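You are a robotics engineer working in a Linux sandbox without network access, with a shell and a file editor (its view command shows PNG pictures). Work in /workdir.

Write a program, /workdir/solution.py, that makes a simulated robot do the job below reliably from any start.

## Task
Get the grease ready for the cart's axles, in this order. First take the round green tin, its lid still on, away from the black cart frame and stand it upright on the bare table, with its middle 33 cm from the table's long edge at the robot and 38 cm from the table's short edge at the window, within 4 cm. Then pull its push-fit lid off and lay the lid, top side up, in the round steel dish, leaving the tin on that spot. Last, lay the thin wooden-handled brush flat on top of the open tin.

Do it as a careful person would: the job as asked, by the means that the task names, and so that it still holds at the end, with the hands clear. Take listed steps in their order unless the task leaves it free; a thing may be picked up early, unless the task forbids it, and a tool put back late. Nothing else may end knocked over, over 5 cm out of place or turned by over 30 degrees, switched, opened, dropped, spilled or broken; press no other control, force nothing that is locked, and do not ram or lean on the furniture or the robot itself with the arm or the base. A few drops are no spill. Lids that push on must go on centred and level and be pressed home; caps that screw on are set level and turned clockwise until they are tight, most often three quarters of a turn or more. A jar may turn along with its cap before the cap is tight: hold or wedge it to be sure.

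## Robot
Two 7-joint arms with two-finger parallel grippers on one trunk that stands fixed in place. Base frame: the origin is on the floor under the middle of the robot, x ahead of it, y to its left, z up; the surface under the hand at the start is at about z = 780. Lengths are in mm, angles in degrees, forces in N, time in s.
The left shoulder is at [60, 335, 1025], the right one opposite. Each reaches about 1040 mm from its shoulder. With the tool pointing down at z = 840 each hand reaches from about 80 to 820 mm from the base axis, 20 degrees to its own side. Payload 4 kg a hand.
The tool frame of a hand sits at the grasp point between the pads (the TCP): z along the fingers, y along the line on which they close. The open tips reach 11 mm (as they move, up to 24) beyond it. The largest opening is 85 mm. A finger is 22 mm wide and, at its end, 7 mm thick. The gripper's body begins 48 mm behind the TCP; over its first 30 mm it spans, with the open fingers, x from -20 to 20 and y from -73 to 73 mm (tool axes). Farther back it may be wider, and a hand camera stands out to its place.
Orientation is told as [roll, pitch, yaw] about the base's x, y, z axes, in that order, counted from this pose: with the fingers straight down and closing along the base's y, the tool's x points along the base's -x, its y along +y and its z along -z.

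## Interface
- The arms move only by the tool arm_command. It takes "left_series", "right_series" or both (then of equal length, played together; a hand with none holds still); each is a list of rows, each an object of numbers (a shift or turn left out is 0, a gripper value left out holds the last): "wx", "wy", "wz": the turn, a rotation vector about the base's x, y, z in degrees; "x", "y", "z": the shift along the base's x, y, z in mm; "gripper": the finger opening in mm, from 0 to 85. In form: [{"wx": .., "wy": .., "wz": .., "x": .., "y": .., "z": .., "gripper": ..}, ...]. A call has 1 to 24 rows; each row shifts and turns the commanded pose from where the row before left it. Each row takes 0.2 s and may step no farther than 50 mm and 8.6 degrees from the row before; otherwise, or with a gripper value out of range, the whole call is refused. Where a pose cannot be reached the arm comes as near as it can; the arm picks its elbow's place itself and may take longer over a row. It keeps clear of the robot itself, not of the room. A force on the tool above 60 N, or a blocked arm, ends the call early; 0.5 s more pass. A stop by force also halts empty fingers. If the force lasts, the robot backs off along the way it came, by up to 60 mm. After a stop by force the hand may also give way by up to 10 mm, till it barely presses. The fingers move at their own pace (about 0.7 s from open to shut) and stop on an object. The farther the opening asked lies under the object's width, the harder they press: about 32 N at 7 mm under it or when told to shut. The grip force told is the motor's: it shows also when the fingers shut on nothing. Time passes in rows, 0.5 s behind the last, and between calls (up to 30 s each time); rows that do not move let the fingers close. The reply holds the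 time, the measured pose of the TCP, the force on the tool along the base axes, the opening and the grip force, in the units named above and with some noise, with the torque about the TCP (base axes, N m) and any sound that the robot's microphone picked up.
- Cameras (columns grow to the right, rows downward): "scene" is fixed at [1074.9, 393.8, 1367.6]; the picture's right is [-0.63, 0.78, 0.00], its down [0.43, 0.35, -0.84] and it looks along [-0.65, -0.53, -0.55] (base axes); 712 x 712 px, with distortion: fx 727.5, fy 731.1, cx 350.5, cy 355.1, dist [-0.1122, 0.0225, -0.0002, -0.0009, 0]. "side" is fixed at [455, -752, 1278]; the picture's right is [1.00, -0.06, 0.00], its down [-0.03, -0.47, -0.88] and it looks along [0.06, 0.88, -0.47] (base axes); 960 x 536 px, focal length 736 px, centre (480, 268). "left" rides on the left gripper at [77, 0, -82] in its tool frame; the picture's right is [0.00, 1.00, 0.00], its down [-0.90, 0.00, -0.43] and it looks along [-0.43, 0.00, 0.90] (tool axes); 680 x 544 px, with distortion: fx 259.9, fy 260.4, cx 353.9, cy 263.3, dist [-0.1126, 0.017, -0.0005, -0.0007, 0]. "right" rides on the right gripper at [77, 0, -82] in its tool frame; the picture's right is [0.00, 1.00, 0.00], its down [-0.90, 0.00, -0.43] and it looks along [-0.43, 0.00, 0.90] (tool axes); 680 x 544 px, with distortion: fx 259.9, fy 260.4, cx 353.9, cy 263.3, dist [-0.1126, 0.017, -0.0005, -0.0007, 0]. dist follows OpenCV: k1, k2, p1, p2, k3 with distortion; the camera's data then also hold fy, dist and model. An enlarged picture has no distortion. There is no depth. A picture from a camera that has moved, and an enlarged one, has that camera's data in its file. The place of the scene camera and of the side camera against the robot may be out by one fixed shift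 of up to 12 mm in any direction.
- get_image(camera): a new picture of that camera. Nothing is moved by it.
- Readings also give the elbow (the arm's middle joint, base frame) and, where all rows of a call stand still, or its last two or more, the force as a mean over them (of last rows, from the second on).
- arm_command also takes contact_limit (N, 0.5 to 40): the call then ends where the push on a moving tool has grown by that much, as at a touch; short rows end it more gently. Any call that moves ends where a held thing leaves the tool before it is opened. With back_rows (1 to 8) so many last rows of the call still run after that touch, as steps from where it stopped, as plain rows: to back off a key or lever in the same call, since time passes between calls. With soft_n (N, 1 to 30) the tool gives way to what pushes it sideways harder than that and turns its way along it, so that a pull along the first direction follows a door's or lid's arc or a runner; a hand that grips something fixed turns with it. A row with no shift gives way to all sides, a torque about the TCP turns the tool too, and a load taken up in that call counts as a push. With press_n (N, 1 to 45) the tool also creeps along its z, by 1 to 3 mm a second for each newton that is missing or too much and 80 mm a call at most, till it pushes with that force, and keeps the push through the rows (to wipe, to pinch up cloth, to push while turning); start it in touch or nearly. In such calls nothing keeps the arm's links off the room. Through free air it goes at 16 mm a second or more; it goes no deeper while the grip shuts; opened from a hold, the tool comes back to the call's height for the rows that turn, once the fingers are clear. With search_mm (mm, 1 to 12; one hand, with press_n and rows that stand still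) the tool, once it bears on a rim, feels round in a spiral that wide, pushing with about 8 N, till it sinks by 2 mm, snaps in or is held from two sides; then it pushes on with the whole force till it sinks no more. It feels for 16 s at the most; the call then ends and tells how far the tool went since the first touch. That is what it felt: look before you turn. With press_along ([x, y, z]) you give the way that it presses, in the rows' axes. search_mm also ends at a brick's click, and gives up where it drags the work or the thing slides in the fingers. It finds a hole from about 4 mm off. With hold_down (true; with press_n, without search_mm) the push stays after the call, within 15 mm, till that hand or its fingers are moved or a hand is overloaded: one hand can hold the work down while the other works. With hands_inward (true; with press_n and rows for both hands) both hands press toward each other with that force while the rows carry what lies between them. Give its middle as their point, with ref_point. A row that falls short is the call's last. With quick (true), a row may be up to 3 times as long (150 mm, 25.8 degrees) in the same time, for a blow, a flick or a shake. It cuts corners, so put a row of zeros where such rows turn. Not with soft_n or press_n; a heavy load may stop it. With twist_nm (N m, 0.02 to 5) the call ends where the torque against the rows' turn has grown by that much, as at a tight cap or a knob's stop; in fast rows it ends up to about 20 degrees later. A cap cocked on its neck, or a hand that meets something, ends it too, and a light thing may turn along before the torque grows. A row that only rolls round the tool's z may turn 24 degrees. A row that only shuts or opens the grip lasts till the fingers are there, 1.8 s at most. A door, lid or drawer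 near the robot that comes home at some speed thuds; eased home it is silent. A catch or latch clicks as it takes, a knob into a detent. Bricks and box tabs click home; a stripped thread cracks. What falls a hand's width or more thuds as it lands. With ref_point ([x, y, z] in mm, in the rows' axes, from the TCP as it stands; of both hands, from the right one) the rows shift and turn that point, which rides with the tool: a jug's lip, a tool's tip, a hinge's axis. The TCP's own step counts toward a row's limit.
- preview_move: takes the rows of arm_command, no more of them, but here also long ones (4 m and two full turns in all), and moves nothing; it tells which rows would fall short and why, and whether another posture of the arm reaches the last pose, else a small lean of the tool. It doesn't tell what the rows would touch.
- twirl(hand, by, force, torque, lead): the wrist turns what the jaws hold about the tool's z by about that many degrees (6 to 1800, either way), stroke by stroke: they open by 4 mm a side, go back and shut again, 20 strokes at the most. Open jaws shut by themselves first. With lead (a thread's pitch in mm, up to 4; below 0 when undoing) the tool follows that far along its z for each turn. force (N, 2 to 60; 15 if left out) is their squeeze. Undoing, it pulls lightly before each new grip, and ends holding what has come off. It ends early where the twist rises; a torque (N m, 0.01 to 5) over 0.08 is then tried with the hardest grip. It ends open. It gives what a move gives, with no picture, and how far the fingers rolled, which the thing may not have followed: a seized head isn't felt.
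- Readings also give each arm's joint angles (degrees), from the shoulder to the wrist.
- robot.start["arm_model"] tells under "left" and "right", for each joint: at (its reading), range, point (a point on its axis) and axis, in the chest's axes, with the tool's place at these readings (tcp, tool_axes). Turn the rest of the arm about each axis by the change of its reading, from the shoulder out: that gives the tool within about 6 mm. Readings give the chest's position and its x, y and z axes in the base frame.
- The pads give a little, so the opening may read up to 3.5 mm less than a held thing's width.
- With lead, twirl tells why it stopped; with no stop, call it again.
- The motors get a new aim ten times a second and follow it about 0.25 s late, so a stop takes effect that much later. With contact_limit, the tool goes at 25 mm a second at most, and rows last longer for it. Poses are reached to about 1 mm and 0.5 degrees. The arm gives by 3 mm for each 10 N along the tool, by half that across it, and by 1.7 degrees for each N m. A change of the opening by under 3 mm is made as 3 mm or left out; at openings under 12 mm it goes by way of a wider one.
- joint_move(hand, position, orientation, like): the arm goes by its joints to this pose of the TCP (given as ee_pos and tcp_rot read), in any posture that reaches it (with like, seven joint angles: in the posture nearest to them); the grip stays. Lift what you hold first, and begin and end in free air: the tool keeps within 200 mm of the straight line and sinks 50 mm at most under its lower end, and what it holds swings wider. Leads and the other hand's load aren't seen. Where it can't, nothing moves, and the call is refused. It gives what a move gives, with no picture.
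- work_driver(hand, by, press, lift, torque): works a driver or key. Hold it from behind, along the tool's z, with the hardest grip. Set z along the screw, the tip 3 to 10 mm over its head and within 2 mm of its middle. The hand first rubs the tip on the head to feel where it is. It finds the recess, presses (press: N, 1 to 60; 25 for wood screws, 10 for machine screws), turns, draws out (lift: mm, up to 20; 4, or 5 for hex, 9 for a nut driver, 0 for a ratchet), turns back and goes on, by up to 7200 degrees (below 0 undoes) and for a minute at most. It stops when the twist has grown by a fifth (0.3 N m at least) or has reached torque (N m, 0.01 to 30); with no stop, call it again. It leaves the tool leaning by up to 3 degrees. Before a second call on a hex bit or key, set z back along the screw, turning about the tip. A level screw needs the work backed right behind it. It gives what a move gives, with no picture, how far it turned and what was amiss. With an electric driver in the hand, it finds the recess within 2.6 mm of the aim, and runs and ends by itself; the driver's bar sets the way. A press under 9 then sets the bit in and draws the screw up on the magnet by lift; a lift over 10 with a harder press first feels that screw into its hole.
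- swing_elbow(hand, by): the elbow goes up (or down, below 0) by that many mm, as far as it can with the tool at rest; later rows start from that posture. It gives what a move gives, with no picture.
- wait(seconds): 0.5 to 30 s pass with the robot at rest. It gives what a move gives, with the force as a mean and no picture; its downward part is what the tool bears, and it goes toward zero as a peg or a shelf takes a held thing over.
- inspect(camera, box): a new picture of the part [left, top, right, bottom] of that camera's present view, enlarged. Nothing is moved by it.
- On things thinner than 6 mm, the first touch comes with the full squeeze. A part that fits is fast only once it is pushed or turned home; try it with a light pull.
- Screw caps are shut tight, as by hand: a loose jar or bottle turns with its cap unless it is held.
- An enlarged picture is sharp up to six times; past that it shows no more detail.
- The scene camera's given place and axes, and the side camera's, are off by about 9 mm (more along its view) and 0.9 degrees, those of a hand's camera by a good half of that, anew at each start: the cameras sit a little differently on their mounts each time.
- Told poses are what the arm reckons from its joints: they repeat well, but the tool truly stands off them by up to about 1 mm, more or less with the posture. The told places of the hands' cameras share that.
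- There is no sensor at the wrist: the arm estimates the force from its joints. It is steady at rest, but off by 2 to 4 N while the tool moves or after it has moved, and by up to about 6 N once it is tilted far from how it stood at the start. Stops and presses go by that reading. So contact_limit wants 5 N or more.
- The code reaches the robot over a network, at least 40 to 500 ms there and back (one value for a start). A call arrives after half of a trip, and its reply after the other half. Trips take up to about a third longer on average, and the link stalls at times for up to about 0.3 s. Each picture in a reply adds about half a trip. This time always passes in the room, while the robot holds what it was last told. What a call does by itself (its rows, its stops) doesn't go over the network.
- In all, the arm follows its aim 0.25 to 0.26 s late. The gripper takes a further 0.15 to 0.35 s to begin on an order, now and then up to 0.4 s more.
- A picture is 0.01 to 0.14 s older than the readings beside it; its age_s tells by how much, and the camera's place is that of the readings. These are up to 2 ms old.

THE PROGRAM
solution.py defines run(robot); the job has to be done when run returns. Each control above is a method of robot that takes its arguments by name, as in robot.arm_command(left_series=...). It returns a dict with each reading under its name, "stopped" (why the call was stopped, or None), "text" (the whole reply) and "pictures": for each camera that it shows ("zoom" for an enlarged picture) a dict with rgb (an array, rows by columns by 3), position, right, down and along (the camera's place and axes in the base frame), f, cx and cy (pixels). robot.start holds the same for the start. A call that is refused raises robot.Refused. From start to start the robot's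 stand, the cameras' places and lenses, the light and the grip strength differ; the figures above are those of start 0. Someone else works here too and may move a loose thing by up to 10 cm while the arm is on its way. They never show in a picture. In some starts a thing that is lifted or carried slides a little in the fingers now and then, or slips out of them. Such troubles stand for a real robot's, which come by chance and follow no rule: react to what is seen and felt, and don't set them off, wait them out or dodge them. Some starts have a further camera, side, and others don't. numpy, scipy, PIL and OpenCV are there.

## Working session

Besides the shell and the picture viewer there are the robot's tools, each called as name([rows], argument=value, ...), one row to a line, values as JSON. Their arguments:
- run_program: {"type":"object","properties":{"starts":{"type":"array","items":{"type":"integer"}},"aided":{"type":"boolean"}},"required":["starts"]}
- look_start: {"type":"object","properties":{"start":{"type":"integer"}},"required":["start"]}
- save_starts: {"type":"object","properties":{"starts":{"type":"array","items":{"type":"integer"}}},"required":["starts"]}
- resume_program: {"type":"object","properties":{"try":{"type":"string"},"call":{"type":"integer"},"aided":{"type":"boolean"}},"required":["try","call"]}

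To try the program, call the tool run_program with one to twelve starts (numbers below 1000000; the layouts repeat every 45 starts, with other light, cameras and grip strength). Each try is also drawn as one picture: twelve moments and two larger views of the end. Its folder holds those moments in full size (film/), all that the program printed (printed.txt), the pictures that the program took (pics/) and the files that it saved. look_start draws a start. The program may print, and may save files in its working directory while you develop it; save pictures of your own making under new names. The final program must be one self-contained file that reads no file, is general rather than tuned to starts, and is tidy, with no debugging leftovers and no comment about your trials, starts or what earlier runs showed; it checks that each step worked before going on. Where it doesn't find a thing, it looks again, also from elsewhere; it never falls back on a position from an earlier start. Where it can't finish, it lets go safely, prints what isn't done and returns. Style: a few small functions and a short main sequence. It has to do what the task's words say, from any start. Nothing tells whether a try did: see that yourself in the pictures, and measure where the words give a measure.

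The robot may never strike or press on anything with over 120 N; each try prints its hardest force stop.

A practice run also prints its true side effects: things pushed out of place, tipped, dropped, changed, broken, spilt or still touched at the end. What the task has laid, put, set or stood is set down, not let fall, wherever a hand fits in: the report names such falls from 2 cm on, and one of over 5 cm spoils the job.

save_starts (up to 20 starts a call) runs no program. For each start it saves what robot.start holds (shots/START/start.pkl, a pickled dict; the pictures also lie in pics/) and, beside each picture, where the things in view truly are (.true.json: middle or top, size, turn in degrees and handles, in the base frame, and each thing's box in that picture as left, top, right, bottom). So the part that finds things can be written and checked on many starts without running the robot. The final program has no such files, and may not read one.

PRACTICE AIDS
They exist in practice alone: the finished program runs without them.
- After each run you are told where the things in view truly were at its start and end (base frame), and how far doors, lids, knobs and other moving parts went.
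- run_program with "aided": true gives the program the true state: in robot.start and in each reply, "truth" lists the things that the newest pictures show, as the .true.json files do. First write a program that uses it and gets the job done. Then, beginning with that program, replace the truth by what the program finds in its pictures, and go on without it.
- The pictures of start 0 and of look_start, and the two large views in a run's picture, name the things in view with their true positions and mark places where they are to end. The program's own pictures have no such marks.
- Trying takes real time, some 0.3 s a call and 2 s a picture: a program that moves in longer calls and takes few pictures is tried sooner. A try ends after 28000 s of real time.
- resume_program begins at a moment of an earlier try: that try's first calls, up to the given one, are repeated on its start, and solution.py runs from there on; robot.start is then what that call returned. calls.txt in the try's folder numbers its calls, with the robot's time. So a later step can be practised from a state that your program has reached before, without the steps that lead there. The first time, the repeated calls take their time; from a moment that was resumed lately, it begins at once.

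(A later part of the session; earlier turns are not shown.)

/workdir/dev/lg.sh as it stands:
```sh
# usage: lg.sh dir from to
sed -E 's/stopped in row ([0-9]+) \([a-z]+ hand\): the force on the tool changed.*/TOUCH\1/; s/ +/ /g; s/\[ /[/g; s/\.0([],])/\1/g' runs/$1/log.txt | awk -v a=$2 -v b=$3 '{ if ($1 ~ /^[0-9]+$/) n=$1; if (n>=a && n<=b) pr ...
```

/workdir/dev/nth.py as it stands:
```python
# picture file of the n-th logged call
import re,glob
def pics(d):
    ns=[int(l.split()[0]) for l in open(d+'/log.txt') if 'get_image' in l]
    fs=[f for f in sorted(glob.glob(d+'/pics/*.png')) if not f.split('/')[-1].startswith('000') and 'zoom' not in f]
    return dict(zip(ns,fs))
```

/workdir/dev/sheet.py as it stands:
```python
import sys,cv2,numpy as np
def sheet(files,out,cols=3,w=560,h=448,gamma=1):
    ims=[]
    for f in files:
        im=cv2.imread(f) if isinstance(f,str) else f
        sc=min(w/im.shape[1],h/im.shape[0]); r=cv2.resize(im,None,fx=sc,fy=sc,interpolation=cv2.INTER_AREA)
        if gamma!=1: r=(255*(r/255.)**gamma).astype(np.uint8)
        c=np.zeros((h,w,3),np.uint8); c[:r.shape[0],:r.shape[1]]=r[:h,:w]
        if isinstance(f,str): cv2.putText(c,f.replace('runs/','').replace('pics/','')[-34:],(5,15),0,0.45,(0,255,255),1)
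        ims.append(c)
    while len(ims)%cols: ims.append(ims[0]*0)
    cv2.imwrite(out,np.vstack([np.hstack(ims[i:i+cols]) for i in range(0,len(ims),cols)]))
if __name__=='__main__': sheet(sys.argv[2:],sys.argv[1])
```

run_program(starts=[19,20,21,22,23,24], aided=true)

```text
start 19: the program ran to its end; ended at 164 s after 82 calls; force stops 0; side effects: none; picture: runs/014_start19/film.png
truly, at the start (base frame, mm): grease tin middle [522.0, -240.0, 844.0], turned 90.0 degrees; assembly table right end top [660.0, 190.0, 780.0], turned 90.0 degrees; grease brush middle [770.0, -70.0, 792.0], turned 90.0 degrees; wheel fitting sheet middle [465.0, 185.0, 780.0], its own corners [[583.0, 51.0, 780.0], [563.0, 334.0, 780.0], [347.0, 319.0, 780.0], [367.0, 36.0, 780.0]], 100% lying open; grease tin lid middle [522.0, -240.0, 859.0], turned 90.0 degrees; lock nut middle [562.0, -168.0, 849.0], turned 90.0 degrees; steel parts dish middle [440.0, -80.0, 809.0], turned 90.0 degrees; tow handle middle [813.0, 450.0, 793.0], turned 90.0 degrees; lock nut middle [383.0, -492.0, 849.0], turned 90.0 degrees; rubber mallet middle [950.0, 295.0, 809.0], turned -177.0 degrees; instruction leaflet middle [616.0, -418.0, 797.0], its own corners [[680.0, -584.0, 790.0], [757.0, -311.0, 788.0], [551.0, -253.0, 806.0], [474.0, -526.0, 801.0]], 100% lying open
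truly, at the end (base frame, mm): grease tin middle [658.0, 189.0, 798.0], turned 89.0 degrees; assembly table right end top [660.0, 190.0, 780.0], turned 90.0 degrees; grease brush middle [658.0, 189.0, 819.0], turned 110.0 degrees; lock nut middle [562.0, -168.0, 849.0], turned 90.0 degrees; instruction leaflet middle [616.0, -418.0, 797.0], its own corners [[680.0, -584.0, 790.0], [757.0, -311.0, 788.0], [551.0, -253.0, 806.0], [474.0, -526.0, 801.0]], 100% lying open; rear axle assembly middle [668.0, -422.0, 798.0], turned 80.0 degrees; tow handle middle [813.0, 450.0, 793.0], turned 90.0 degrees; lock nut middle [383.0, -492.0, 849.0], turned 90.0 degrees; wheel fitting sheet middle [465.0, 185.0, 780.0], its own corners [[583.0, 51.0, 780.0], [563.0, 334.0, 780.0], [347.0, 319.0, 780.0], [367.0, 36.0, 780.0]], 100% lying open; grease tin lid middle [439.0, -83.0, 807.0], turned 85.0 degrees; steel parts dish middle [440.0, -80.0, 809.0], turned 90.0 degrees; rubber mallet middle [950.0, 295.0, 809.0], turned -177.0 degrees; cart chassis middle [773.0, -499.0, 857.0], turned 90.0 degrees; flattened carton middle [718.0, -615.0, 784.0], turned 90.0 degrees; left rear strut middle [874.0, 169.0, 785.0], turned 123.0 degrees

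start 20: the program ran to its end; ended at 196 s after 108 calls; force stops 0; side effects: none; picture: runs/014_start20/film.png
truly, at the start (base frame, mm): grease tin middle [523.0, -289.0, 844.0], turned 90.0 degrees; assembly table right end top [660.0, 140.0, 780.0], turned 90.0 degrees; grease brush middle [770.0, -119.0, 792.0], turned 90.0 degrees; wheel fitting sheet middle [465.0, 135.0, 780.0], its own corners [[583.0, 1.0, 780.0], [563.0, 284.0, 780.0], [347.0, 269.0, 780.0], [367.0, -14.0, 780.0]], 100% lying open; grease tin lid middle [523.0, -289.0, 859.0], turned 90.0 degrees; steel parts dish middle [440.0, -130.0, 809.0], turned 90.0 degrees; lock nut middle [563.0, -218.0, 849.0], turned 90.0 degrees; lock nut middle [383.0, -542.0, 849.0], turned 90.0 degrees
truly, at the end (base frame, mm): grease tin middle [668.0, 110.0, 798.0], turned 83.0 degrees; assembly table right end top [660.0, 140.0, 780.0], turned 90.0 degrees; grease brush middle [770.0, -119.0, 792.0], turned 90.0 degrees; lock nut middle [563.0, -218.0, 849.0], turned 90.0 degrees; tow handle middle [812.0, 400.0, 793.0], turned 90.0 degrees; instruction leaflet middle [616.0, -468.0, 797.0], its own corners [[681.0, -634.0, 790.0], [757.0, -361.0, 788.0], [551.0, -302.0, 806.0], [475.0, -576.0, 801.0]], 100% lying open; rear axle assembly middle [668.0, -471.0, 798.0], turned 80.0 degrees; steel parts dish middle [440.0, -130.0, 809.0], turned 90.0 degrees; lock nut middle [383.0, -542.0, 849.0], turned 90.0 degrees; grease tin lid middle [668.0, 110.0, 813.0], turned 83.0 degrees; wheel fitting sheet middle [465.0, 135.0, 780.0], its own corners [[583.0, 1.0, 780.0], [563.0, 284.0, 780.0], [347.0, 269.0, 780.0], [367.0, -14.0, 780.0]], 100% lying open; rubber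 mallet middle [950.0, 245.0, 809.0], turned -177.0 degrees; cart chassis middle [773.0, -549.0, 857.0], turned 90.0 degrees; flattened carton middle [718.0, -665.0, 784.0], turned 90.0 degrees; left rear strut middle [874.0, 119.0, 785.0], turned 123.0 degrees
Trying again: the tin does not stand on its spot
Trying again: the tin was not caught: the fingers stopped at 54 mm
Trying again: the tin was not caught: the fingers stopped at 54 mm
Trying again: the tin was not caught: the fingers stopped at 54 mm
Not done: stand the tin on its spot; lay the lid in the dish; lay the brush on the tin (the tin was not caught: the fingers stopped at 54 mm)

start 21: the program ran to its end; ended at 149 s after 77 calls; force stops 0; side effects: none; picture: runs/014_start21/film.png
truly, at the start (base frame, mm): grease tin middle [472.0, -240.0, 844.0], turned 90.0 degrees; assembly table right end top [610.0, 190.0, 780.0], turned 90.0 degrees; grease brush middle [720.0, -70.0, 792.0], turned 90.0 degrees; grease tin lid middle [472.0, -240.0, 859.0], turned 90.0 degrees; lock nut middle [512.0, -168.0, 849.0], turned 90.0 degrees; steel parts dish middle [390.0, -80.0, 809.0], turned 90.0 degrees; wheel fitting sheet middle [415.0, 185.0, 780.0], its own corners [[533.0, 51.0, 780.0], [513.0, 334.0, 780.0], [297.0, 319.0, 780.0], [317.0, 36.0, 780.0]], 100% lying open; lock nut middle [333.0, -492.0, 849.0], turned 90.0 degrees; instruction leaflet middle [566.0, -418.0, 797.0], its own corners [[630.0, -584.0, 790.0], [707.0, -311.0, 788.0], [501.0, -253.0, 806.0], [424.0, -526.0, 801.0]], 100% lying open; rear axle assembly middle [618.0, -422.0, 798.0], turned 80.0 degrees
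truly, at the end (base frame, mm): grease tin middle [617.0, 185.0, 798.0], turned 89.0 degrees; assembly table right end top [610.0, 190.0, 780.0], turned 90.0 degrees; grease brush middle [617.0, 185.0, 819.0], turned 110.0 degrees; instruction leaflet middle [566.0, -418.0, 797.0], its own corners [[630.0, -584.0, 790.0], [707.0, -311.0, 788.0], [501.0, -253.0, 806.0], [424.0, -526.0, 801.0]], 100% lying open; lock nut middle [512.0, -168.0, 849.0], turned 90.0 degrees; rear axle assembly middle [618.0, -422.0, 798.0], turned 80.0 degrees; tow handle middle [763.0, 450.0, 793.0], turned 90.0 degrees; rubber mallet middle [900.0, 295.0, 809.0], turned -177.0 degrees; lock nut middle [333.0, -492.0, 849.0], turned 90.0 degrees; cart chassis middle [723.0, -499.0, 857.0], turned 90.0 degrees; wheel fitting sheet middle [415.0, 185.0, 780.0], its own corners [[533.0, 51.0, 780.0], [513.0, 334.0, 780.0], [297.0, 319.0, 780.0], [317.0, 36.0, 780.0]], 100% lying open; grease tin lid middle [391.0, -83.0, 807.0], turned 87.0 degrees; steel parts dish middle [390.0, -80.0, 809.0], turned 90.0 degrees; left rear strut middle [824.0, 169.0, 785.0], turned 123.0 degrees; flattened carton middle [668.0, -615.0, 784.0], turned 90.0 degrees; lock nut middle [904.0, -597.0, 911.0], turned 90.0 degrees
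truly, parts that move: tie bar turns from 0 (shut) to 30 (open) degrees: 0 at the start, 0 to 0 on the way, 0 at the end

start 22: the program ran to its end; ended at 173 s after 82 calls; force stops 0; side effects: none; picture: runs/014_start22/film.png
truly, at the start (base frame, mm): grease tin middle [522.0, -190.0, 844.0], turned 90.0 degrees; assembly table right end top [660.0, 240.0, 780.0], turned 90.0 degrees; grease brush middle [770.0, -20.0, 792.0], turned 90.0 degrees; grease tin lid middle [522.0, -190.0, 859.0], turned 90.0 degrees; lock nut middle [562.0, -118.0, 849.0], turned 90.0 degrees; wheel fitting sheet middle [465.0, 235.0, 780.0], its own corners [[583.0, 101.0, 780.0], [563.0, 384.0, 780.0], [347.0, 369.0, 780.0], [367.0, 86.0, 780.0]], 100% lying open; steel parts dish middle [440.0, -30.0, 809.0], turned 90.0 degrees; instruction leaflet middle [616.0, -368.0, 797.0], its own corners [[680.0, -534.0, 790.0], [757.0, -261.0, 788.0], [551.0, -203.0, 806.0], [474.0, -476.0, 801.0]], 100% lying open; lock nut middle [383.0, -442.0, 849.0], turned 90.0 degrees; rear axle assembly middle [668.0, -372.0, 798.0], turned 80.0 degrees; tow handle middle [813.0, 500.0, 793.0], turned 90.0 degrees
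truly, at the end (base frame, mm): grease tin middle [664.0, 239.0, 798.0], turned 89.0 degrees; assembly table right end top [660.0, 240.0, 780.0], turned 90.0 degrees; grease brush middle [664.0, 239.0, 819.0], turned 109.0 degrees; instruction leaflet middle [616.0, -368.0, 797.0], its own corners [[680.0, -534.0, 790.0], [757.0, -261.0, 788.0], [551.0, -203.0, 806.0], [474.0, -476.0, 801.0]], 100% lying open; rear axle assembly middle [668.0, -372.0, 798.0], turned 80.0 degrees; lock nut middle [383.0, -442.0, 849.0], turned 90.0 degrees; lock nut middle [562.0, -118.0, 849.0], turned 90.0 degrees; tow handle middle [813.0, 500.0, 793.0], turned 90.0 degrees; wheel fitting sheet middle [465.0, 235.0, 780.0], its own corners [[583.0, 101.0, 780.0], [563.0, 384.0, 780.0], [347.0, 369.0, 780.0], [367.0, 86.0, 780.0]], 100% lying open; cart chassis middle [773.0, -449.0, 857.0], turned 90.0 degrees; rubber mallet middle [950.0, 345.0, 809.0], turned -177.0 degrees; flattened carton middle [718.0, -565.0, 784.0], turned 90.0 degrees; grease tin lid middle [441.0, -31.0, 807.0], turned 88.0 degrees; steel parts dish middle [440.0, -30.0, 809.0], turned 90.0 degrees; left rear strut middle [874.0, 219.0, 785.0], turned 123.0 degrees; right rear strut middle [895.0, 133.0, 785.0], turned -122.0 degrees

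start 23: the program ran to its end; ended at 495 s after 251 calls; force stops 0; side effects: none; picture: runs/014_start23/film.png
truly, at the start (base frame, mm): grease tin middle [573.0, -239.0, 844.0], turned 90.0 degrees; assembly table right end top [710.0, 190.0, 780.0], turned 90.0 degrees; grease brush middle [820.0, -69.0, 792.0], turned 90.0 degrees; grease tin lid middle [573.0, -239.0, 859.0], turned 90.0 degrees; lock nut middle [613.0, -168.0, 849.0], turned 90.0 degrees; steel parts dish middle [490.0, -80.0, 809.0], turned 90.0 degrees; lock nut middle [433.0, -492.0, 849.0], turned 90.0 degrees; wheel fitting sheet middle [515.0, 185.0, 780.0], its own corners [[633.0, 51.0, 780.0], [613.0, 334.0, 780.0], [397.0, 319.0, 780.0], [417.0, 36.0, 780.0]], 100% lying open; instruction leaflet middle [666.0, -418.0, 797.0], its own corners [[731.0, -584.0, 790.0], [807.0, -311.0, 788.0], [601.0, -252.0, 806.0], [525.0, -526.0, 801.0]], 100% lying open; rear axle assembly middle [718.0, -421.0, 798.0], turned 80.0 degrees
truly, at the end (base frame, mm): grease tin middle [710.0, 196.0, 798.0], turned 89.0 degrees; assembly table right end top [710.0, 190.0, 780.0], turned 90.0 degrees; grease brush middle [820.0, -69.0, 792.0], turned 90.0 degrees; lock nut middle [613.0, -168.0, 849.0], turned 90.0 degrees; instruction leaflet middle [666.0, -418.0, 797.0], its own corners [[731.0, -584.0, 790.0], [807.0, -311.0, 788.0], [601.0, -252.0, 806.0], [525.0, -526.0, 801.0]], 100% lying open; lock nut middle [433.0, -492.0, 849.0], turned 90.0 degrees; rear axle assembly middle [718.0, -421.0, 798.0], turned 80.0 degrees; tow handle middle [862.0, 450.0, 793.0], turned 90.0 degrees; grease tin lid middle [710.0, 196.0, 814.0], turned 88.0 degrees; wheel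 fitting sheet middle [515.0, 185.0, 780.0], its own corners [[633.0, 51.0, 780.0], [613.0, 334.0, 780.0], [397.0, 319.0, 780.0], [417.0, 36.0, 780.0]], 100% lying open; steel parts dish middle [490.0, -80.0, 809.0], turned 90.0 degrees; rubber mallet middle [1000.0, 295.0, 809.0], turned -177.0 degrees; cart chassis middle [823.0, -499.0, 857.0], turned 90.0 degrees; flattened carton middle [768.0, -615.0, 784.0], turned 90.0 degrees; left rear strut middle [924.0, 169.0, 785.0], turned 123.0 degrees
Trying again: the dish was not found
Trying again: the dish was not found
Trying again: the dish was not found
Trying again: the dish was not found
Not done: lay the lid in the dish; lay the brush on the tin (the dish was not found)

start 24: the program ran to its end; ended at 166 s after 88 calls; force stops 0; side effects: none; picture: runs/014_start24/film.png
truly, at the start (base frame, mm): grease tin middle [523.0, -239.0, 844.0], turned 90.0 degrees; assembly table right end top [660.0, 190.0, 780.0], turned 90.0 degrees; grease brush middle [770.0, -69.0, 792.0], turned 90.0 degrees; grease tin lid middle [523.0, -239.0, 859.0], turned 90.0 degrees; lock nut middle [563.0, -168.0, 849.0], turned 90.0 degrees; lock nut middle [383.0, -492.0, 849.0], turned 90.0 degrees; steel parts dish middle [440.0, -80.0, 809.0], turned 90.0 degrees; instruction leaflet middle [616.0, -418.0, 797.0], its own corners [[681.0, -584.0, 790.0], [757.0, -311.0, 788.0], [551.0, -252.0, 806.0], [475.0, -526.0, 801.0]], 100% lying open; wheel fitting sheet middle [465.0, 185.0, 780.0], its own corners [[583.0, 51.0, 780.0], [563.0, 334.0, 780.0], [347.0, 319.0, 780.0], [367.0, 36.0, 780.0]], 100% lying open; rear axle assembly middle [668.0, -421.0, 798.0], turned 80.0 degrees
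truly, at the end (base frame, mm): grease tin middle [665.0, 183.0, 798.0], turned 90.0 degrees; assembly table right end top [660.0, 190.0, 780.0], turned 90.0 degrees; grease brush middle [664.0, 184.0, 819.0], turned 111.0 degrees; lock nut middle [563.0, -168.0, 849.0], turned 90.0 degrees; instruction leaflet middle [616.0, -418.0, 797.0], its own corners [[681.0, -584.0, 790.0], [757.0, -311.0, 788.0], [551.0, -252.0, 806.0], [475.0, -526.0, 801.0]], 100% lying open; rear axle assembly middle [668.0, -421.0, 798.0], turned 80.0 degrees; tow handle middle [812.0, 450.0, 793.0], turned 90.0 degrees; lock nut middle [383.0, -492.0, 849.0], turned 90.0 degrees; wheel fitting sheet middle [465.0, 185.0, 780.0], its own corners [[583.0, 51.0, 780.0], [563.0, 334.0, 780.0], [347.0, 319.0, 780.0], [367.0, 36.0, 780.0]], 100% lying open; grease tin lid middle [438.0, -85.0, 807.0], turned 89.0 degrees; steel parts dish middle [440.0, -80.0, 809.0], turned 90.0 degrees; rubber mallet middle [950.0, 295.0, 809.0], turned -177.0 degrees; cart chassis middle [773.0, -499.0, 857.0], turned 90.0 degrees; flattened carton middle [718.0, -615.0, 784.0], turned 90.0 degrees; left rear strut middle [874.0, 169.0, 785.0], turned 123.0 degrees
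```

```bash
cd /workdir && sh dev/lg.sh 014_start20 1 48 130 | grep -v "w 85.* 0\.[012]$" | cut -c1-125; echo; sh dev/lg.sh 014_start23 10 80 170 | grep "find_dish\|calib" | cut -c1-60 | tr '\n' ';'; python3 - <<'E'
import sys; sys.path.insert(0,'dev')
from nth import pics
from sheet import sheet
p=pics('runs/014_start20'); ks=[k for k in p if k>16][:4]
q=pics('runs/014_start23'); k0=[k for k in q if k>45][:2]
sheet([p[k] for k in ks]+[q[k] for k in k0],'t1.png',cols=3,w=480,h=384)
E
```

```text
2 get_image left tin [523, -289, 844] y90 t0 brush [770, -119, 792] y90 t0 tin lid [523, -289, 859] y90 t0 dish [440, -130, 8
4 get_image left tin [523, -289, 844] y90 t0 brush [770, -119, 792] y90 t0 tin lid [523, -289, 859] y90 t0 dish [440, -130, 8
6 get_image left tin [523, -289, 844] y90 t0 brush [770, -119, 792] y90 t0 tin lid [523, -289, 859] y90 t0 dish [440, -130, 8
8 get_image left tin [523, -289, 844] y90 t0 brush [770, -119, 792] y90 t0 tin lid [523, -289, 859] y90 t0 dish [440, -130, 8
 calibrate (True, array([0.3, -0.4, -0.4, 1.7, 2.8, 1. ])) [] 1.2s
 find_spot [660. 135.5 817. ] ['0.95', '0.91'] 0.8s
 find_brush None ['0.17'] 1.8s
 find_brush [769.9 -120.2 791. 89. ] ['0.70'] 1.6s
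11 get_image right tin [523, -289, 844] y90 t0 brush [770, -119, 792] y90 t0 tin lid [523, -289, 859] y90 t0 dish [440, -130,
13 get_image right tin [523, -289, 844] y90 t0 brush [770, -119, 792] y90 t0 tin lid [523, -289, 859] y90 t0 dish [440, -130,
15 get_image right tin [523, -289, 844] y90 t0 brush [770, -119, 792] y90 t0 tin lid [523, -289, 859] y90 t0 dish [440, -130,
17 get_image right tin [523, -289, 844] y90 t0 brush [770, -119, 792] y90 t0 tin lid [523, -289, 859] y90 t0 dish [440, -130,
 calibrate (True, array([0.4, -0.4, 0.4, 0.1, 1.6, 1.1])) [] 0.9s
 find_lid [521.9 -289.4 864.9] ['0.96'] 0.9s
 find_dish [438.9 -130.6 830. ] ['0.89'] 0.2s
19 get_image right tin [523, -289, 844] y90 t0 brush [770, -119, 792] y90 t0 tin lid [523, -289, 859] y90 t0 dish [440, -130,
 find_lid [522.3 -289.6 863.2] ['0.97'] 0.7s
22 t45 R 3 [522.1 -288.9 858.3] [-0.1 35. -109.9] F [-0.4 -1.3 3.4] w 74.3 38.9
23 t50 R 22 [651.6 107.3 844.7] [-0.2 35.1 -110.1] F [-1.4 0.2 -0.5] w 74.3 39.0
24 t56 R 24 feel [665.8 107.1 823.7] [0. 36.1 -111.9] F [0. -3.1 -1. ] w 74.3 39.1
25 t57 R 3 feel [666.5 107. 822.4] [0. 36.1 -112.4] F [-2.2 -1.8 -0.5] w 74.3 38.6
28 get_image right tin [668, 110, 798] y83 t0 brush [770, -119, 792] y90 t0 tin lid [668, 110, 813] y83 t0 dish [440, -130, 8
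 find_lid [667.8 109. 816.3] ['0.99'] 0.4s
30 get_image right tin [668, 110, 798] y83 t0 brush [770, -119, 792] y90 t0 tin lid [668, 110, 813] y83 t0 dish [440, -130, 8
 find_lid [667.8 109. 816.2] ['0.99'] 0.4s
37 get_image right tin [668, 110, 798] y83 t0 brush [770, -119, 792] y90 t0 dish [440, -130, 809] y90 t0 tin lid [668, 110, 8
 find_lid None ['0.05'] 0.7s
39 get_image right tin [668, 110, 798] y83 t0 brush [770, -119, 792] y90 t0 dish [440, -130, 809] y90 t0 tin lid [668, 110, 8
 find_lid None ['0.04'] 0.8s
41 get_image right tin [668, 110, 798] y83 t0 brush [770, -119, 792] y90 t0 dish [440, -130, 809] y90 t0 tin lid [668, 110, 8
 find_lid [669.1 110.7 816.3] ['0.92'] 0.9s
43 get_image right tin [668, 110, 798] y83 t0 brush [770, -119, 792] y90 t0 tin lid [668, 110, 813] y83 t0 dish [440, -130, 8
 find_lid [668. 109.2 815.9] ['0.99'] 0.7s
46 t88 R 3 [668.7 91.5 898.1] [0.4 34.5 -104.5] F [-2.8 -1.2 0.7] w 54.0 0.0
47 t90 R 2 [668.7 91.5 898. ] [0.4 34.5 -104.5] F [-2.9 -1.2 0.8] w 54.0 0.0
48 t91 R 3 [668.7 91.6 898. ] [0.4 34.5 -104.5] F [-2.7 -1.1 0.8] w 74.0 0.0

 calibrate (True, array([0.1, 0.7, 0.4, 2.5, -2.6, 5. ])) []; find_dish [490.9 -80.6 830. ] ['0.85'] 0.2s; find_dish None ['0.14'] 0.1s; find_dish None ['0.28'] 0.1s; find_dish None ['0.46'] 0.2s; find_dish [491.4 -81. 830. ] ['0.74'] 0.1s; find_dish None ['0.27'] 0.1s; find_dish None ['0.05'] 0.2s; find_dish None ['0.25'] 0.2s; find_dish None ['0.33'] 0.2s; find_dish None ['0.33'] 0.2s; find_dish None ['0.32'] 0.2s;
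```

View /workdir/t1.png

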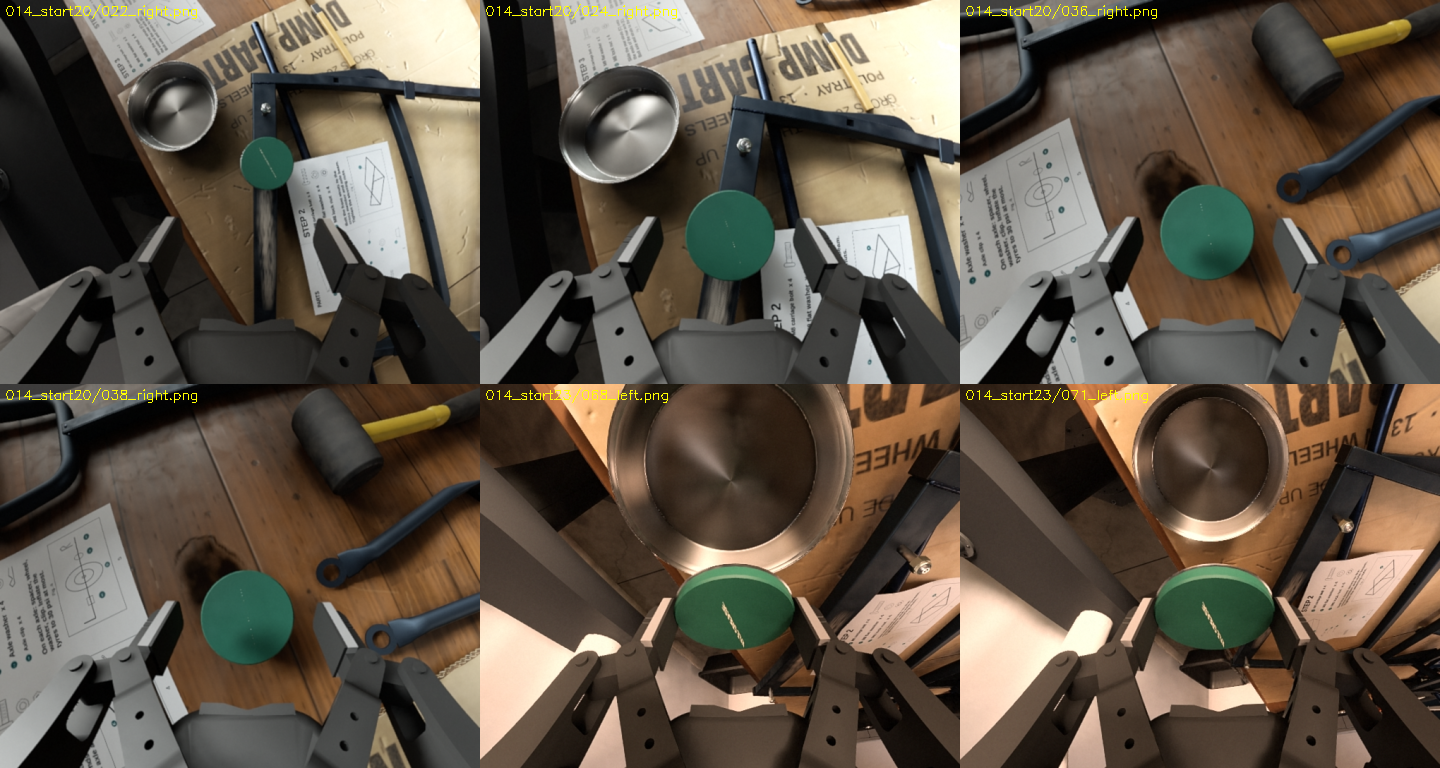

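```bash
cd /workdir && cat dev/vis.py
```

```text
"""Stands the grease tin on its spot, lays its lid in the dish and the brush on the open tin."""
from contextlib import suppress
from types import SimpleNamespace

import cv2
import numpy as np
from scipy.optimize import least_squares
from scipy.spatial.transform import Rotation

TABLE_Z = 780.0
FROM_LONG_EDGE, FROM_SHORT_EDGE = 330.0, 380.0
TIN_WIDTH, LID_WIDTH, TIN_TOP_Z = 71.0, 76.0, TABLE_Z + 37
DISH_RADIUS, DISH_HEIGHT = 74.0, 42.0
LID_FACE_RADIUS, GREASE_RADIUS = 36.4, 33.0
BRUSH_HEIGHT = 7.0
UP = np.array([0.0, 0.0, 1.0])
SHOULDER, SHOULDER_TO_WRIST, WRIST_TO_TCP = np.array([60.0, 335.0, 1025.0]), 720.0, 310.0
# Where the gripper begins in its camera's view: tangents to the side, and tangents downward.
OPEN_OUTLINE = (0.26, 0.27, 0.64, 1.05, 1.9), (0.68, 0.1, 0.12, 0.44, 0.95)
HELD_OUTLINE = (0.2, 0.5, 1.05, 1.9), (-0.05, 0.1, 0.44, 0.95)
CLEAR_Z = TABLE_Z + 130
HOLD_AZIMUTH, BRUSH_AZIMUTH = 70.0, 290.0
CARRY_AZIMUTH = {"left": 350.0, "right": 70.0}
REST = {"left": np.array([600.0, 360, 1020, 430, -15]), "right": np.array([560.0, -330, 1000, 70, 25])}
LOOKOUTS = {
    "left": np.array([(470.0, 370, 1080, 215, 10), (540, 440, 1060, 260, 10), (690, 50, 940, 300, 25),
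                      (600, 280, 1020, 375, 15), (500, 0, 1000, 285, 25), (720, 300, 980, 330, 25),
                      (450, 480, 1040, 400, 0)]),
    "right": np.array([(480.0, -260, 1060, 140, 20), (640, -160, 1000, 30, 35), (560, -240, 1020, 95, 0),
                       (470, -330, 1010, 60, 25), (560, 0, 1010, 70, 25), (660, -400, 1010, 20, 25)]),
}


def heading(azimuth):
    a = np.radians(azimuth)
    return np.stack([np.cos(a), np.sin(a), 0 * a], -1)


def at_height(point, z):
    return np.array([point[0], point[1], z], float)


def apart(a, b):
    return np.hypot(a[0] - b[0], a[1] - b[1])


# ---------------------------------------------------------------- pictures

class View:
    """A hand camera's picture; mount is the camera's offset (turn, shift) in its own axes."""

    def __init__(self, picture, mount, holding=False):
        self.picture, self.mount, self.holding = picture, mount, holding
        self.rgb = np.asarray(picture["rgb"], np.float32)

    def pose(self, mount=None):
        mount = self.mount if mount is None else mount
        axes = np.array([self.picture[k] for k in ("right", "down", "along")], float)
        turned = Rotation.from_rotvec(mount[:3], degrees=True).as_matrix() @ axes
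        return self.picture["position"] + mount[3:] @ axes, turned

    def tangents(self, points):
        place, axes = self.pose()
        right, down, along = np.tensordot(axes, points - place, (1, -1)).astype(np.float32)
        return np.array([right, down]) / np.maximum(along, 1)

    def sample(self, points):
        """The colours at a grid of points in the room, and which of them the fingers leave free."""
        lens = self.picture
        x, y = self.tangents(points)
        k1, k2, p1, p2, k3 = map(float, lens["dist"])
        r2 = np.minimum(x * x + y * y, 4.0)
        gain = 1 + r2 * (k1 + r2 * (k2 + r2 * k3))
        u = lens["cx"] + lens["f"] * (x * gain + 2 * p1 * x * y + p2 * (r2 + 2 * x * x))
        v = lens["cy"] + lens.get("fy", lens["f"]) * (y * gain + 2 * p2 * x * y + p1 * (r2 + 2 * y * y))
        height, width = self.rgb.shape[:2]
        free = (r2 < 4) & (u > 2) & (u < width - 3) & (v > 2) & (v < height - 3)
        free &= y < np.interp(np.abs(x), *(HELD_OUTLINE if self.holding else OPEN_OUTLINE))
        return cv2.remap(self.rgb, np.float32(u), np.float32(v), cv2.INTER_LINEAR,
                         borderMode=cv2.BORDER_REPLICATE), free

    def field(self, z):
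        """Middle and half width of the part of the level z that this view shows well."""
        place = self.pose()[0]
        return at_height(place, z), min(1.3 * (place[2] - z) + 40, 380)


def level_grid(centre, half, step, azimuth=0.0):
    """A level grid of points: row after row along the azimuth, column after column to its left."""
    along, across = (step * np.arange(-round(h / step), round(h / step) + 1) for h in np.broadcast_to(half, 2))
    return centre + along[:, None, None] * heading(azimuth) + across[None, :, None] * heading(azimuth + 90)


def blur(image, sigma):
    return cv2.GaussianBlur(np.float32(image), (0, 0), sigma)


def shrink(mask, size):
    return cv2.erode(np.uint8(mask), np.ones((size, size), np.uint8), borderValue=0) > 0


def peak(image):
    return np.unravel_index(image.argmax(), image.shape)


def ramp(values, low, high):
    return np.clip((values - low) / (high - low), 0, 1)


def lightness(colours):
    return np.log(colours[..., 0] + colours[..., 1] + colours[..., 2] + 30)


def warmth(colours):
    return np.log((colours[..., 0] + 8) / (colours[..., 2] + 8))


def greenness(colours):
    return np.log((colours[..., 1] + 8) / (colours[..., 0] + 8))


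def sallowness(colours):
    """How far a colour leans toward yellow-green: pale wood does, card and brown wood don't."""
    return warmth(colours) + 2 * greenness(colours)


def is_green(colours):
    return ramp(greenness(colours), 0.08, 0.2)


def is_grey(colours):
    return ramp(warmth(colours), 0.6, 0.3)


def is_not_green(colours):
    return 1 - is_green(colours)


# ---------------------------------------------------------------- how a camera sits on its mount

def vertex(three):
    """Where the parabola through three neighbouring values peaks, counted from the middle one."""
    return 0.5 * (three[2] - three[0]) / max(2 * three[1] - three[0] - three[2], 1e-9)


def follow_marks(views, step=1.25, half=12, reach=16):
    """Follows marks on the table from view to view; gives their view tangents (NaN where unseen)."""
    grid = level_grid(np.array([650, 0, TABLE_Z + 4]), (400, 600), step)
    maps = []
    for view in views:
        colours, free = view.sample(grid)
        grey = lightness(colours)
        free &= np.linalg.norm(grid - view.pose()[0], axis=2) < 520
        maps.append((blur(grey, 0.9) - blur(grey, 6), shrink(free, 2 * half + 1)))
    tracks, wide = [], half + reach
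    inner = shrink(np.ones(grid.shape[:2]), 2 * wide + 1)
    for detail, free in maps:
        marks = cv2.goodFeaturesToTrack(detail, 200, 0.02, 14, mask=np.uint8(free & inner), blockSize=9)
        for c, r in [] if marks is None else marks[:, 0].astype(int):
            patch = detail[r - half:r + half + 1, c - half:c + half + 1]
            track = np.full((len(views), 2), np.nan)
            for k, (other, other_free) in enumerate(maps):
                window = other[r - wide:r + wide + 1, c - wide:c + wide + 1]
                fit = cv2.matchTemplate(window, patch, cv2.TM_CCOEFF_NORMED)
                i, j = peak(fit)
                if other_free[r, c] and fit[i, j] > 0.8 and 0 < i < 2 * reach and 0 < j < 2 * reach:
                    shift = [i - reach + vertex(fit[i - 1:i + 2, j]), j - reach + vertex(fit[i, j - 1:j + 2]), 0]
                    track[k] = views[k].tangents(grid[r, c] + step * np.array(shift))
            if np.isfinite(track[:, 0]).sum() >= 3:
                tracks.append(track)
    return np.array(tracks)


def ray_misses(views, tracks, mount):
    """How far each mark's rays pass from their common point."""
    places, axes = map(np.array, zip(*(view.pose(mount) for view in views)))
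    rays = np.einsum("tvi,vij->tvj", np.dstack([np.nan_to_num(tracks), np.ones(tracks.shape[:2])]), axes)
    rays /= np.linalg.norm(rays, axis=2, keepdims=True)
    across = (np.eye(3) - rays[..., :, None] * rays[..., None, :]) * np.isfinite(tracks[..., :1, None])
    points = np.linalg.solve(across.sum(1), np.einsum("tvij,vj->ti", across, places)[..., None])[..., 0]
    return np.einsum("tvij,tvj->tvi", across, points[:, None] - places)


def calibrate(views):
    """Corrects the views' shared mount so that they agree; tells whether they showed enough for it."""
    mount = views[0].mount
    for scale in (1.0, 0.4):
        tracks = follow_marks(views)
        if len(tracks) < 40:
            return False
        mount[:] = least_squares(lambda m: np.r_[ray_misses(views, tracks, m).ravel(), m[:3], m[3:] / 10],
                                 mount, loss="cauchy", f_scale=scale).x
    return True


# ---------------------------------------------------------------- finding things

def edge_grain(colours):
    """The edges in a grid of colours, as complex numbers: near 1 across the rows' way, near -1 along it."""
    shades = blur(np.dstack([warmth(colours), greenness(colours), 0.4 * lightness(colours)]), 0.8)
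    slopes = np.gradient(shades, axis=0) + 1j * np.gradient(shades, axis=1)
    return (slopes ** 2).sum(2) / ((np.abs(slopes) ** 2).sum(2) + 0.02 ** 2)


def find_disc(view, filling, radius, heights, step=2.0):
    """The middle of a level round outline of this radius, filled with a fitting colour, or None."""
    offsets = level_grid(np.zeros(3), radius + 3 * step, step)[..., :2] @ (1, 1j)
    ring = np.exp(-0.5 * ((np.abs(offsets) - radius) / (0.6 * step)) ** 2)
    spokes, inside = ring * np.exp(2j * np.angle(offsets)), np.abs(offsets) < radius - 4

    def total(image, kernel):
        return cv2.filter2D(np.float32(image), -1, np.float32(kernel), borderType=cv2.BORDER_CONSTANT)
    best, middle = 0.0, None
    for z in heights:
        grid = level_grid(*view.field(z), step)
        colours, free = view.sample(grid)
        grain = free * edge_grain(colours)
        outline = total(grain.real, spokes.real) + total(grain.imag, spokes.imag)
        outline /= np.maximum(total(free, ring), 0.8 * ring.sum())
        filled = total(filling(colours) * free, inside) / np.maximum(total(free, inside), 0.7 * inside.sum())
        score = outline * ramp(filled, 0.4, 0.8)
        if score.max() > best:
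            best, middle = score.max(), grid[peak(score)]
    DBG.append(best)
    return middle if best > 0.62 else None


def fit_circle(view, middle, radius, keep_height):
    """Fits a level circle of this radius to the outline that lies near the given one."""
    place = view.pose()[0]
    radii, play = radius + np.arange(-4, 4.1, 0.25), np.array([6, 6, 15])
    for _ in range(3):
        spokes = middle + radii[None, :, None] * heading(np.arange(0, 360, 4))[:, None]
        colours, free = view.sample(spokes)
        edge = np.linalg.norm(np.gradient(blur(colours, 1.5), axis=1), axis=2).argmax(1)
        rays = (spokes[np.arange(len(edge)), edge] - place)[free.all(1)]

        def misfit(trial, z=middle[2]):
            outline = place + rays * (trial[2] - place[2]) / rays[:, 2:]
            return np.r_[np.linalg.norm(outline - trial, axis=1) - radius, 10 * keep_height * (trial[2] - z)]
        middle = least_squares(misfit, middle, bounds=(middle - play, middle + play), loss="soft_l1", f_scale=0.4).x
    return middle


def find_lid(view, heights=np.arange(TABLE_Z + 6, TABLE_Z + 110, 6)):
    """The middle of the lid's green top face, or None."""
    middle = find_disc(view, is_green, LID_FACE_RADIUS, heights)
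    return None if middle is None else fit_circle(view, middle, LID_FACE_RADIUS, len(heights) == 1)


def find_dish(view):
    """The middle of the dish's rim, or None."""
    return find_disc(view, is_grey, DISH_RADIUS, TABLE_Z + DISH_HEIGHT + np.array([0, 4, 8]))


def find_open_tin(view):
    """The middle of the grease in the open tin, or None."""
    return find_disc(view, is_not_green, GREASE_RADIUS, [TIN_TOP_Z - 3], 1.0)


def brush_scores(colours, free, step):
    """How much each point looks like the middle of a brush that lies along the rows, bristles last."""
    def box(image, length, width):
        return cv2.blur(np.float32(image), (int(width / step) | 1, int(length / step) | 1))

    def at(image, along, across=0):
        return np.roll(image, (-round(along / step), -round(across / step)), (0, 1))

    def sides(image, along, across):
        return np.array([at(image, along, across), at(image, along, -across)])
    warm, light, sallow = (box(shade(colours), 14, 9) for shade in (warmth, lightness, sallowness))
    flanks = sides(sallow, 0, 11)
    stands_out = np.maximum(sallow - flanks.max(0), flanks.min(0) - 0.5)
    bar = 0.8 * ramp(stands_out, 0, 0.035) + 0.2 * ramp(stands_out, 0, 0.2)
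    bar *= free & (warm > 0.05) & (sallow < 0.5) & (light > 5.3)
    handle = at(box(bar, 112, 0), -23) - 0.3 * at(bar, -95)
    grain = free * edge_grain(colours).real
    ends = box(grain, 2, 11)
    ferrule = (at(ends, 40) + at(ends, 60)) / 4 - sides(box(grain, 16, 2), 50, 8).mean(0) / 2
    cooler = ramp(at(warm, 32) - at(warm, 50), 0, 0.12) * ramp(at(warm, 70) - at(warm, 50), -0.25, -0.05)
    score = handle * np.maximum(ferrule, 0) * cooler
    score[:round(85 / step)] = score[-round(80 / step):] = 0
    return score


def find_brush(view, z=TABLE_Z + 11):
    """The brush's middle with the azimuth of its bristles, as four numbers, or None."""
    middle, half = view.field(z)
    azimuths = np.arange(0, 360, 5)
    for step in (2.0, 1.0):
        found = []
        for azimuth in azimuths:
            grid = level_grid(middle, half, step, azimuth)
            score = brush_scores(*view.sample(grid), step)
            found.append((score.max(), azimuth, grid[peak(score)].copy()))
        best, azimuth, middle = max(found, key=lambda f: f[0])
        half, azimuths = (130, 25), azimuth + np.arange(-5, 5.1, 0.5)
    DBG.append(best)
    return np.r_[middle, azimuth] if best > 0.38 else None


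def find_edge(views, middle, outward):
    """The outermost straight edge of wood that two views agree on, as (normal, offset), or None."""
    azimuths, lines = outward + np.arange(-10, 10.1, 1.0), []
    for azimuth in azimuths:
        grid = level_grid(middle, (350, 150), 2.0, azimuth)
        steps = []
        for view in views:
            colours, free = view.sample(grid)
            shade = cv2.blur(warmth(colours) + 0.2 * lightness(colours), (7, 3))
            steps.append(np.tanh((shade[:-4] - shade[4:]) / 0.15) * shrink(free, 9)[2:-2])
        lines.append(np.sort(steps, 0)[-2].mean(1))
    lines = np.array(lines)
    DBG.append(lines.max(0))
    clear = np.flatnonzero(lines.max(0) > 0.65)
    if len(clear) == 0:
        return None
    lines[:, :max(clear[-1] - 6, 0)] = 0
    turn, row = peak(lines)
    normal = heading(azimuths[turn])[:2]
    return normal, normal @ middle[:2] + 2.0 * (row - lines.shape[1] // 2)


DBG = []
```

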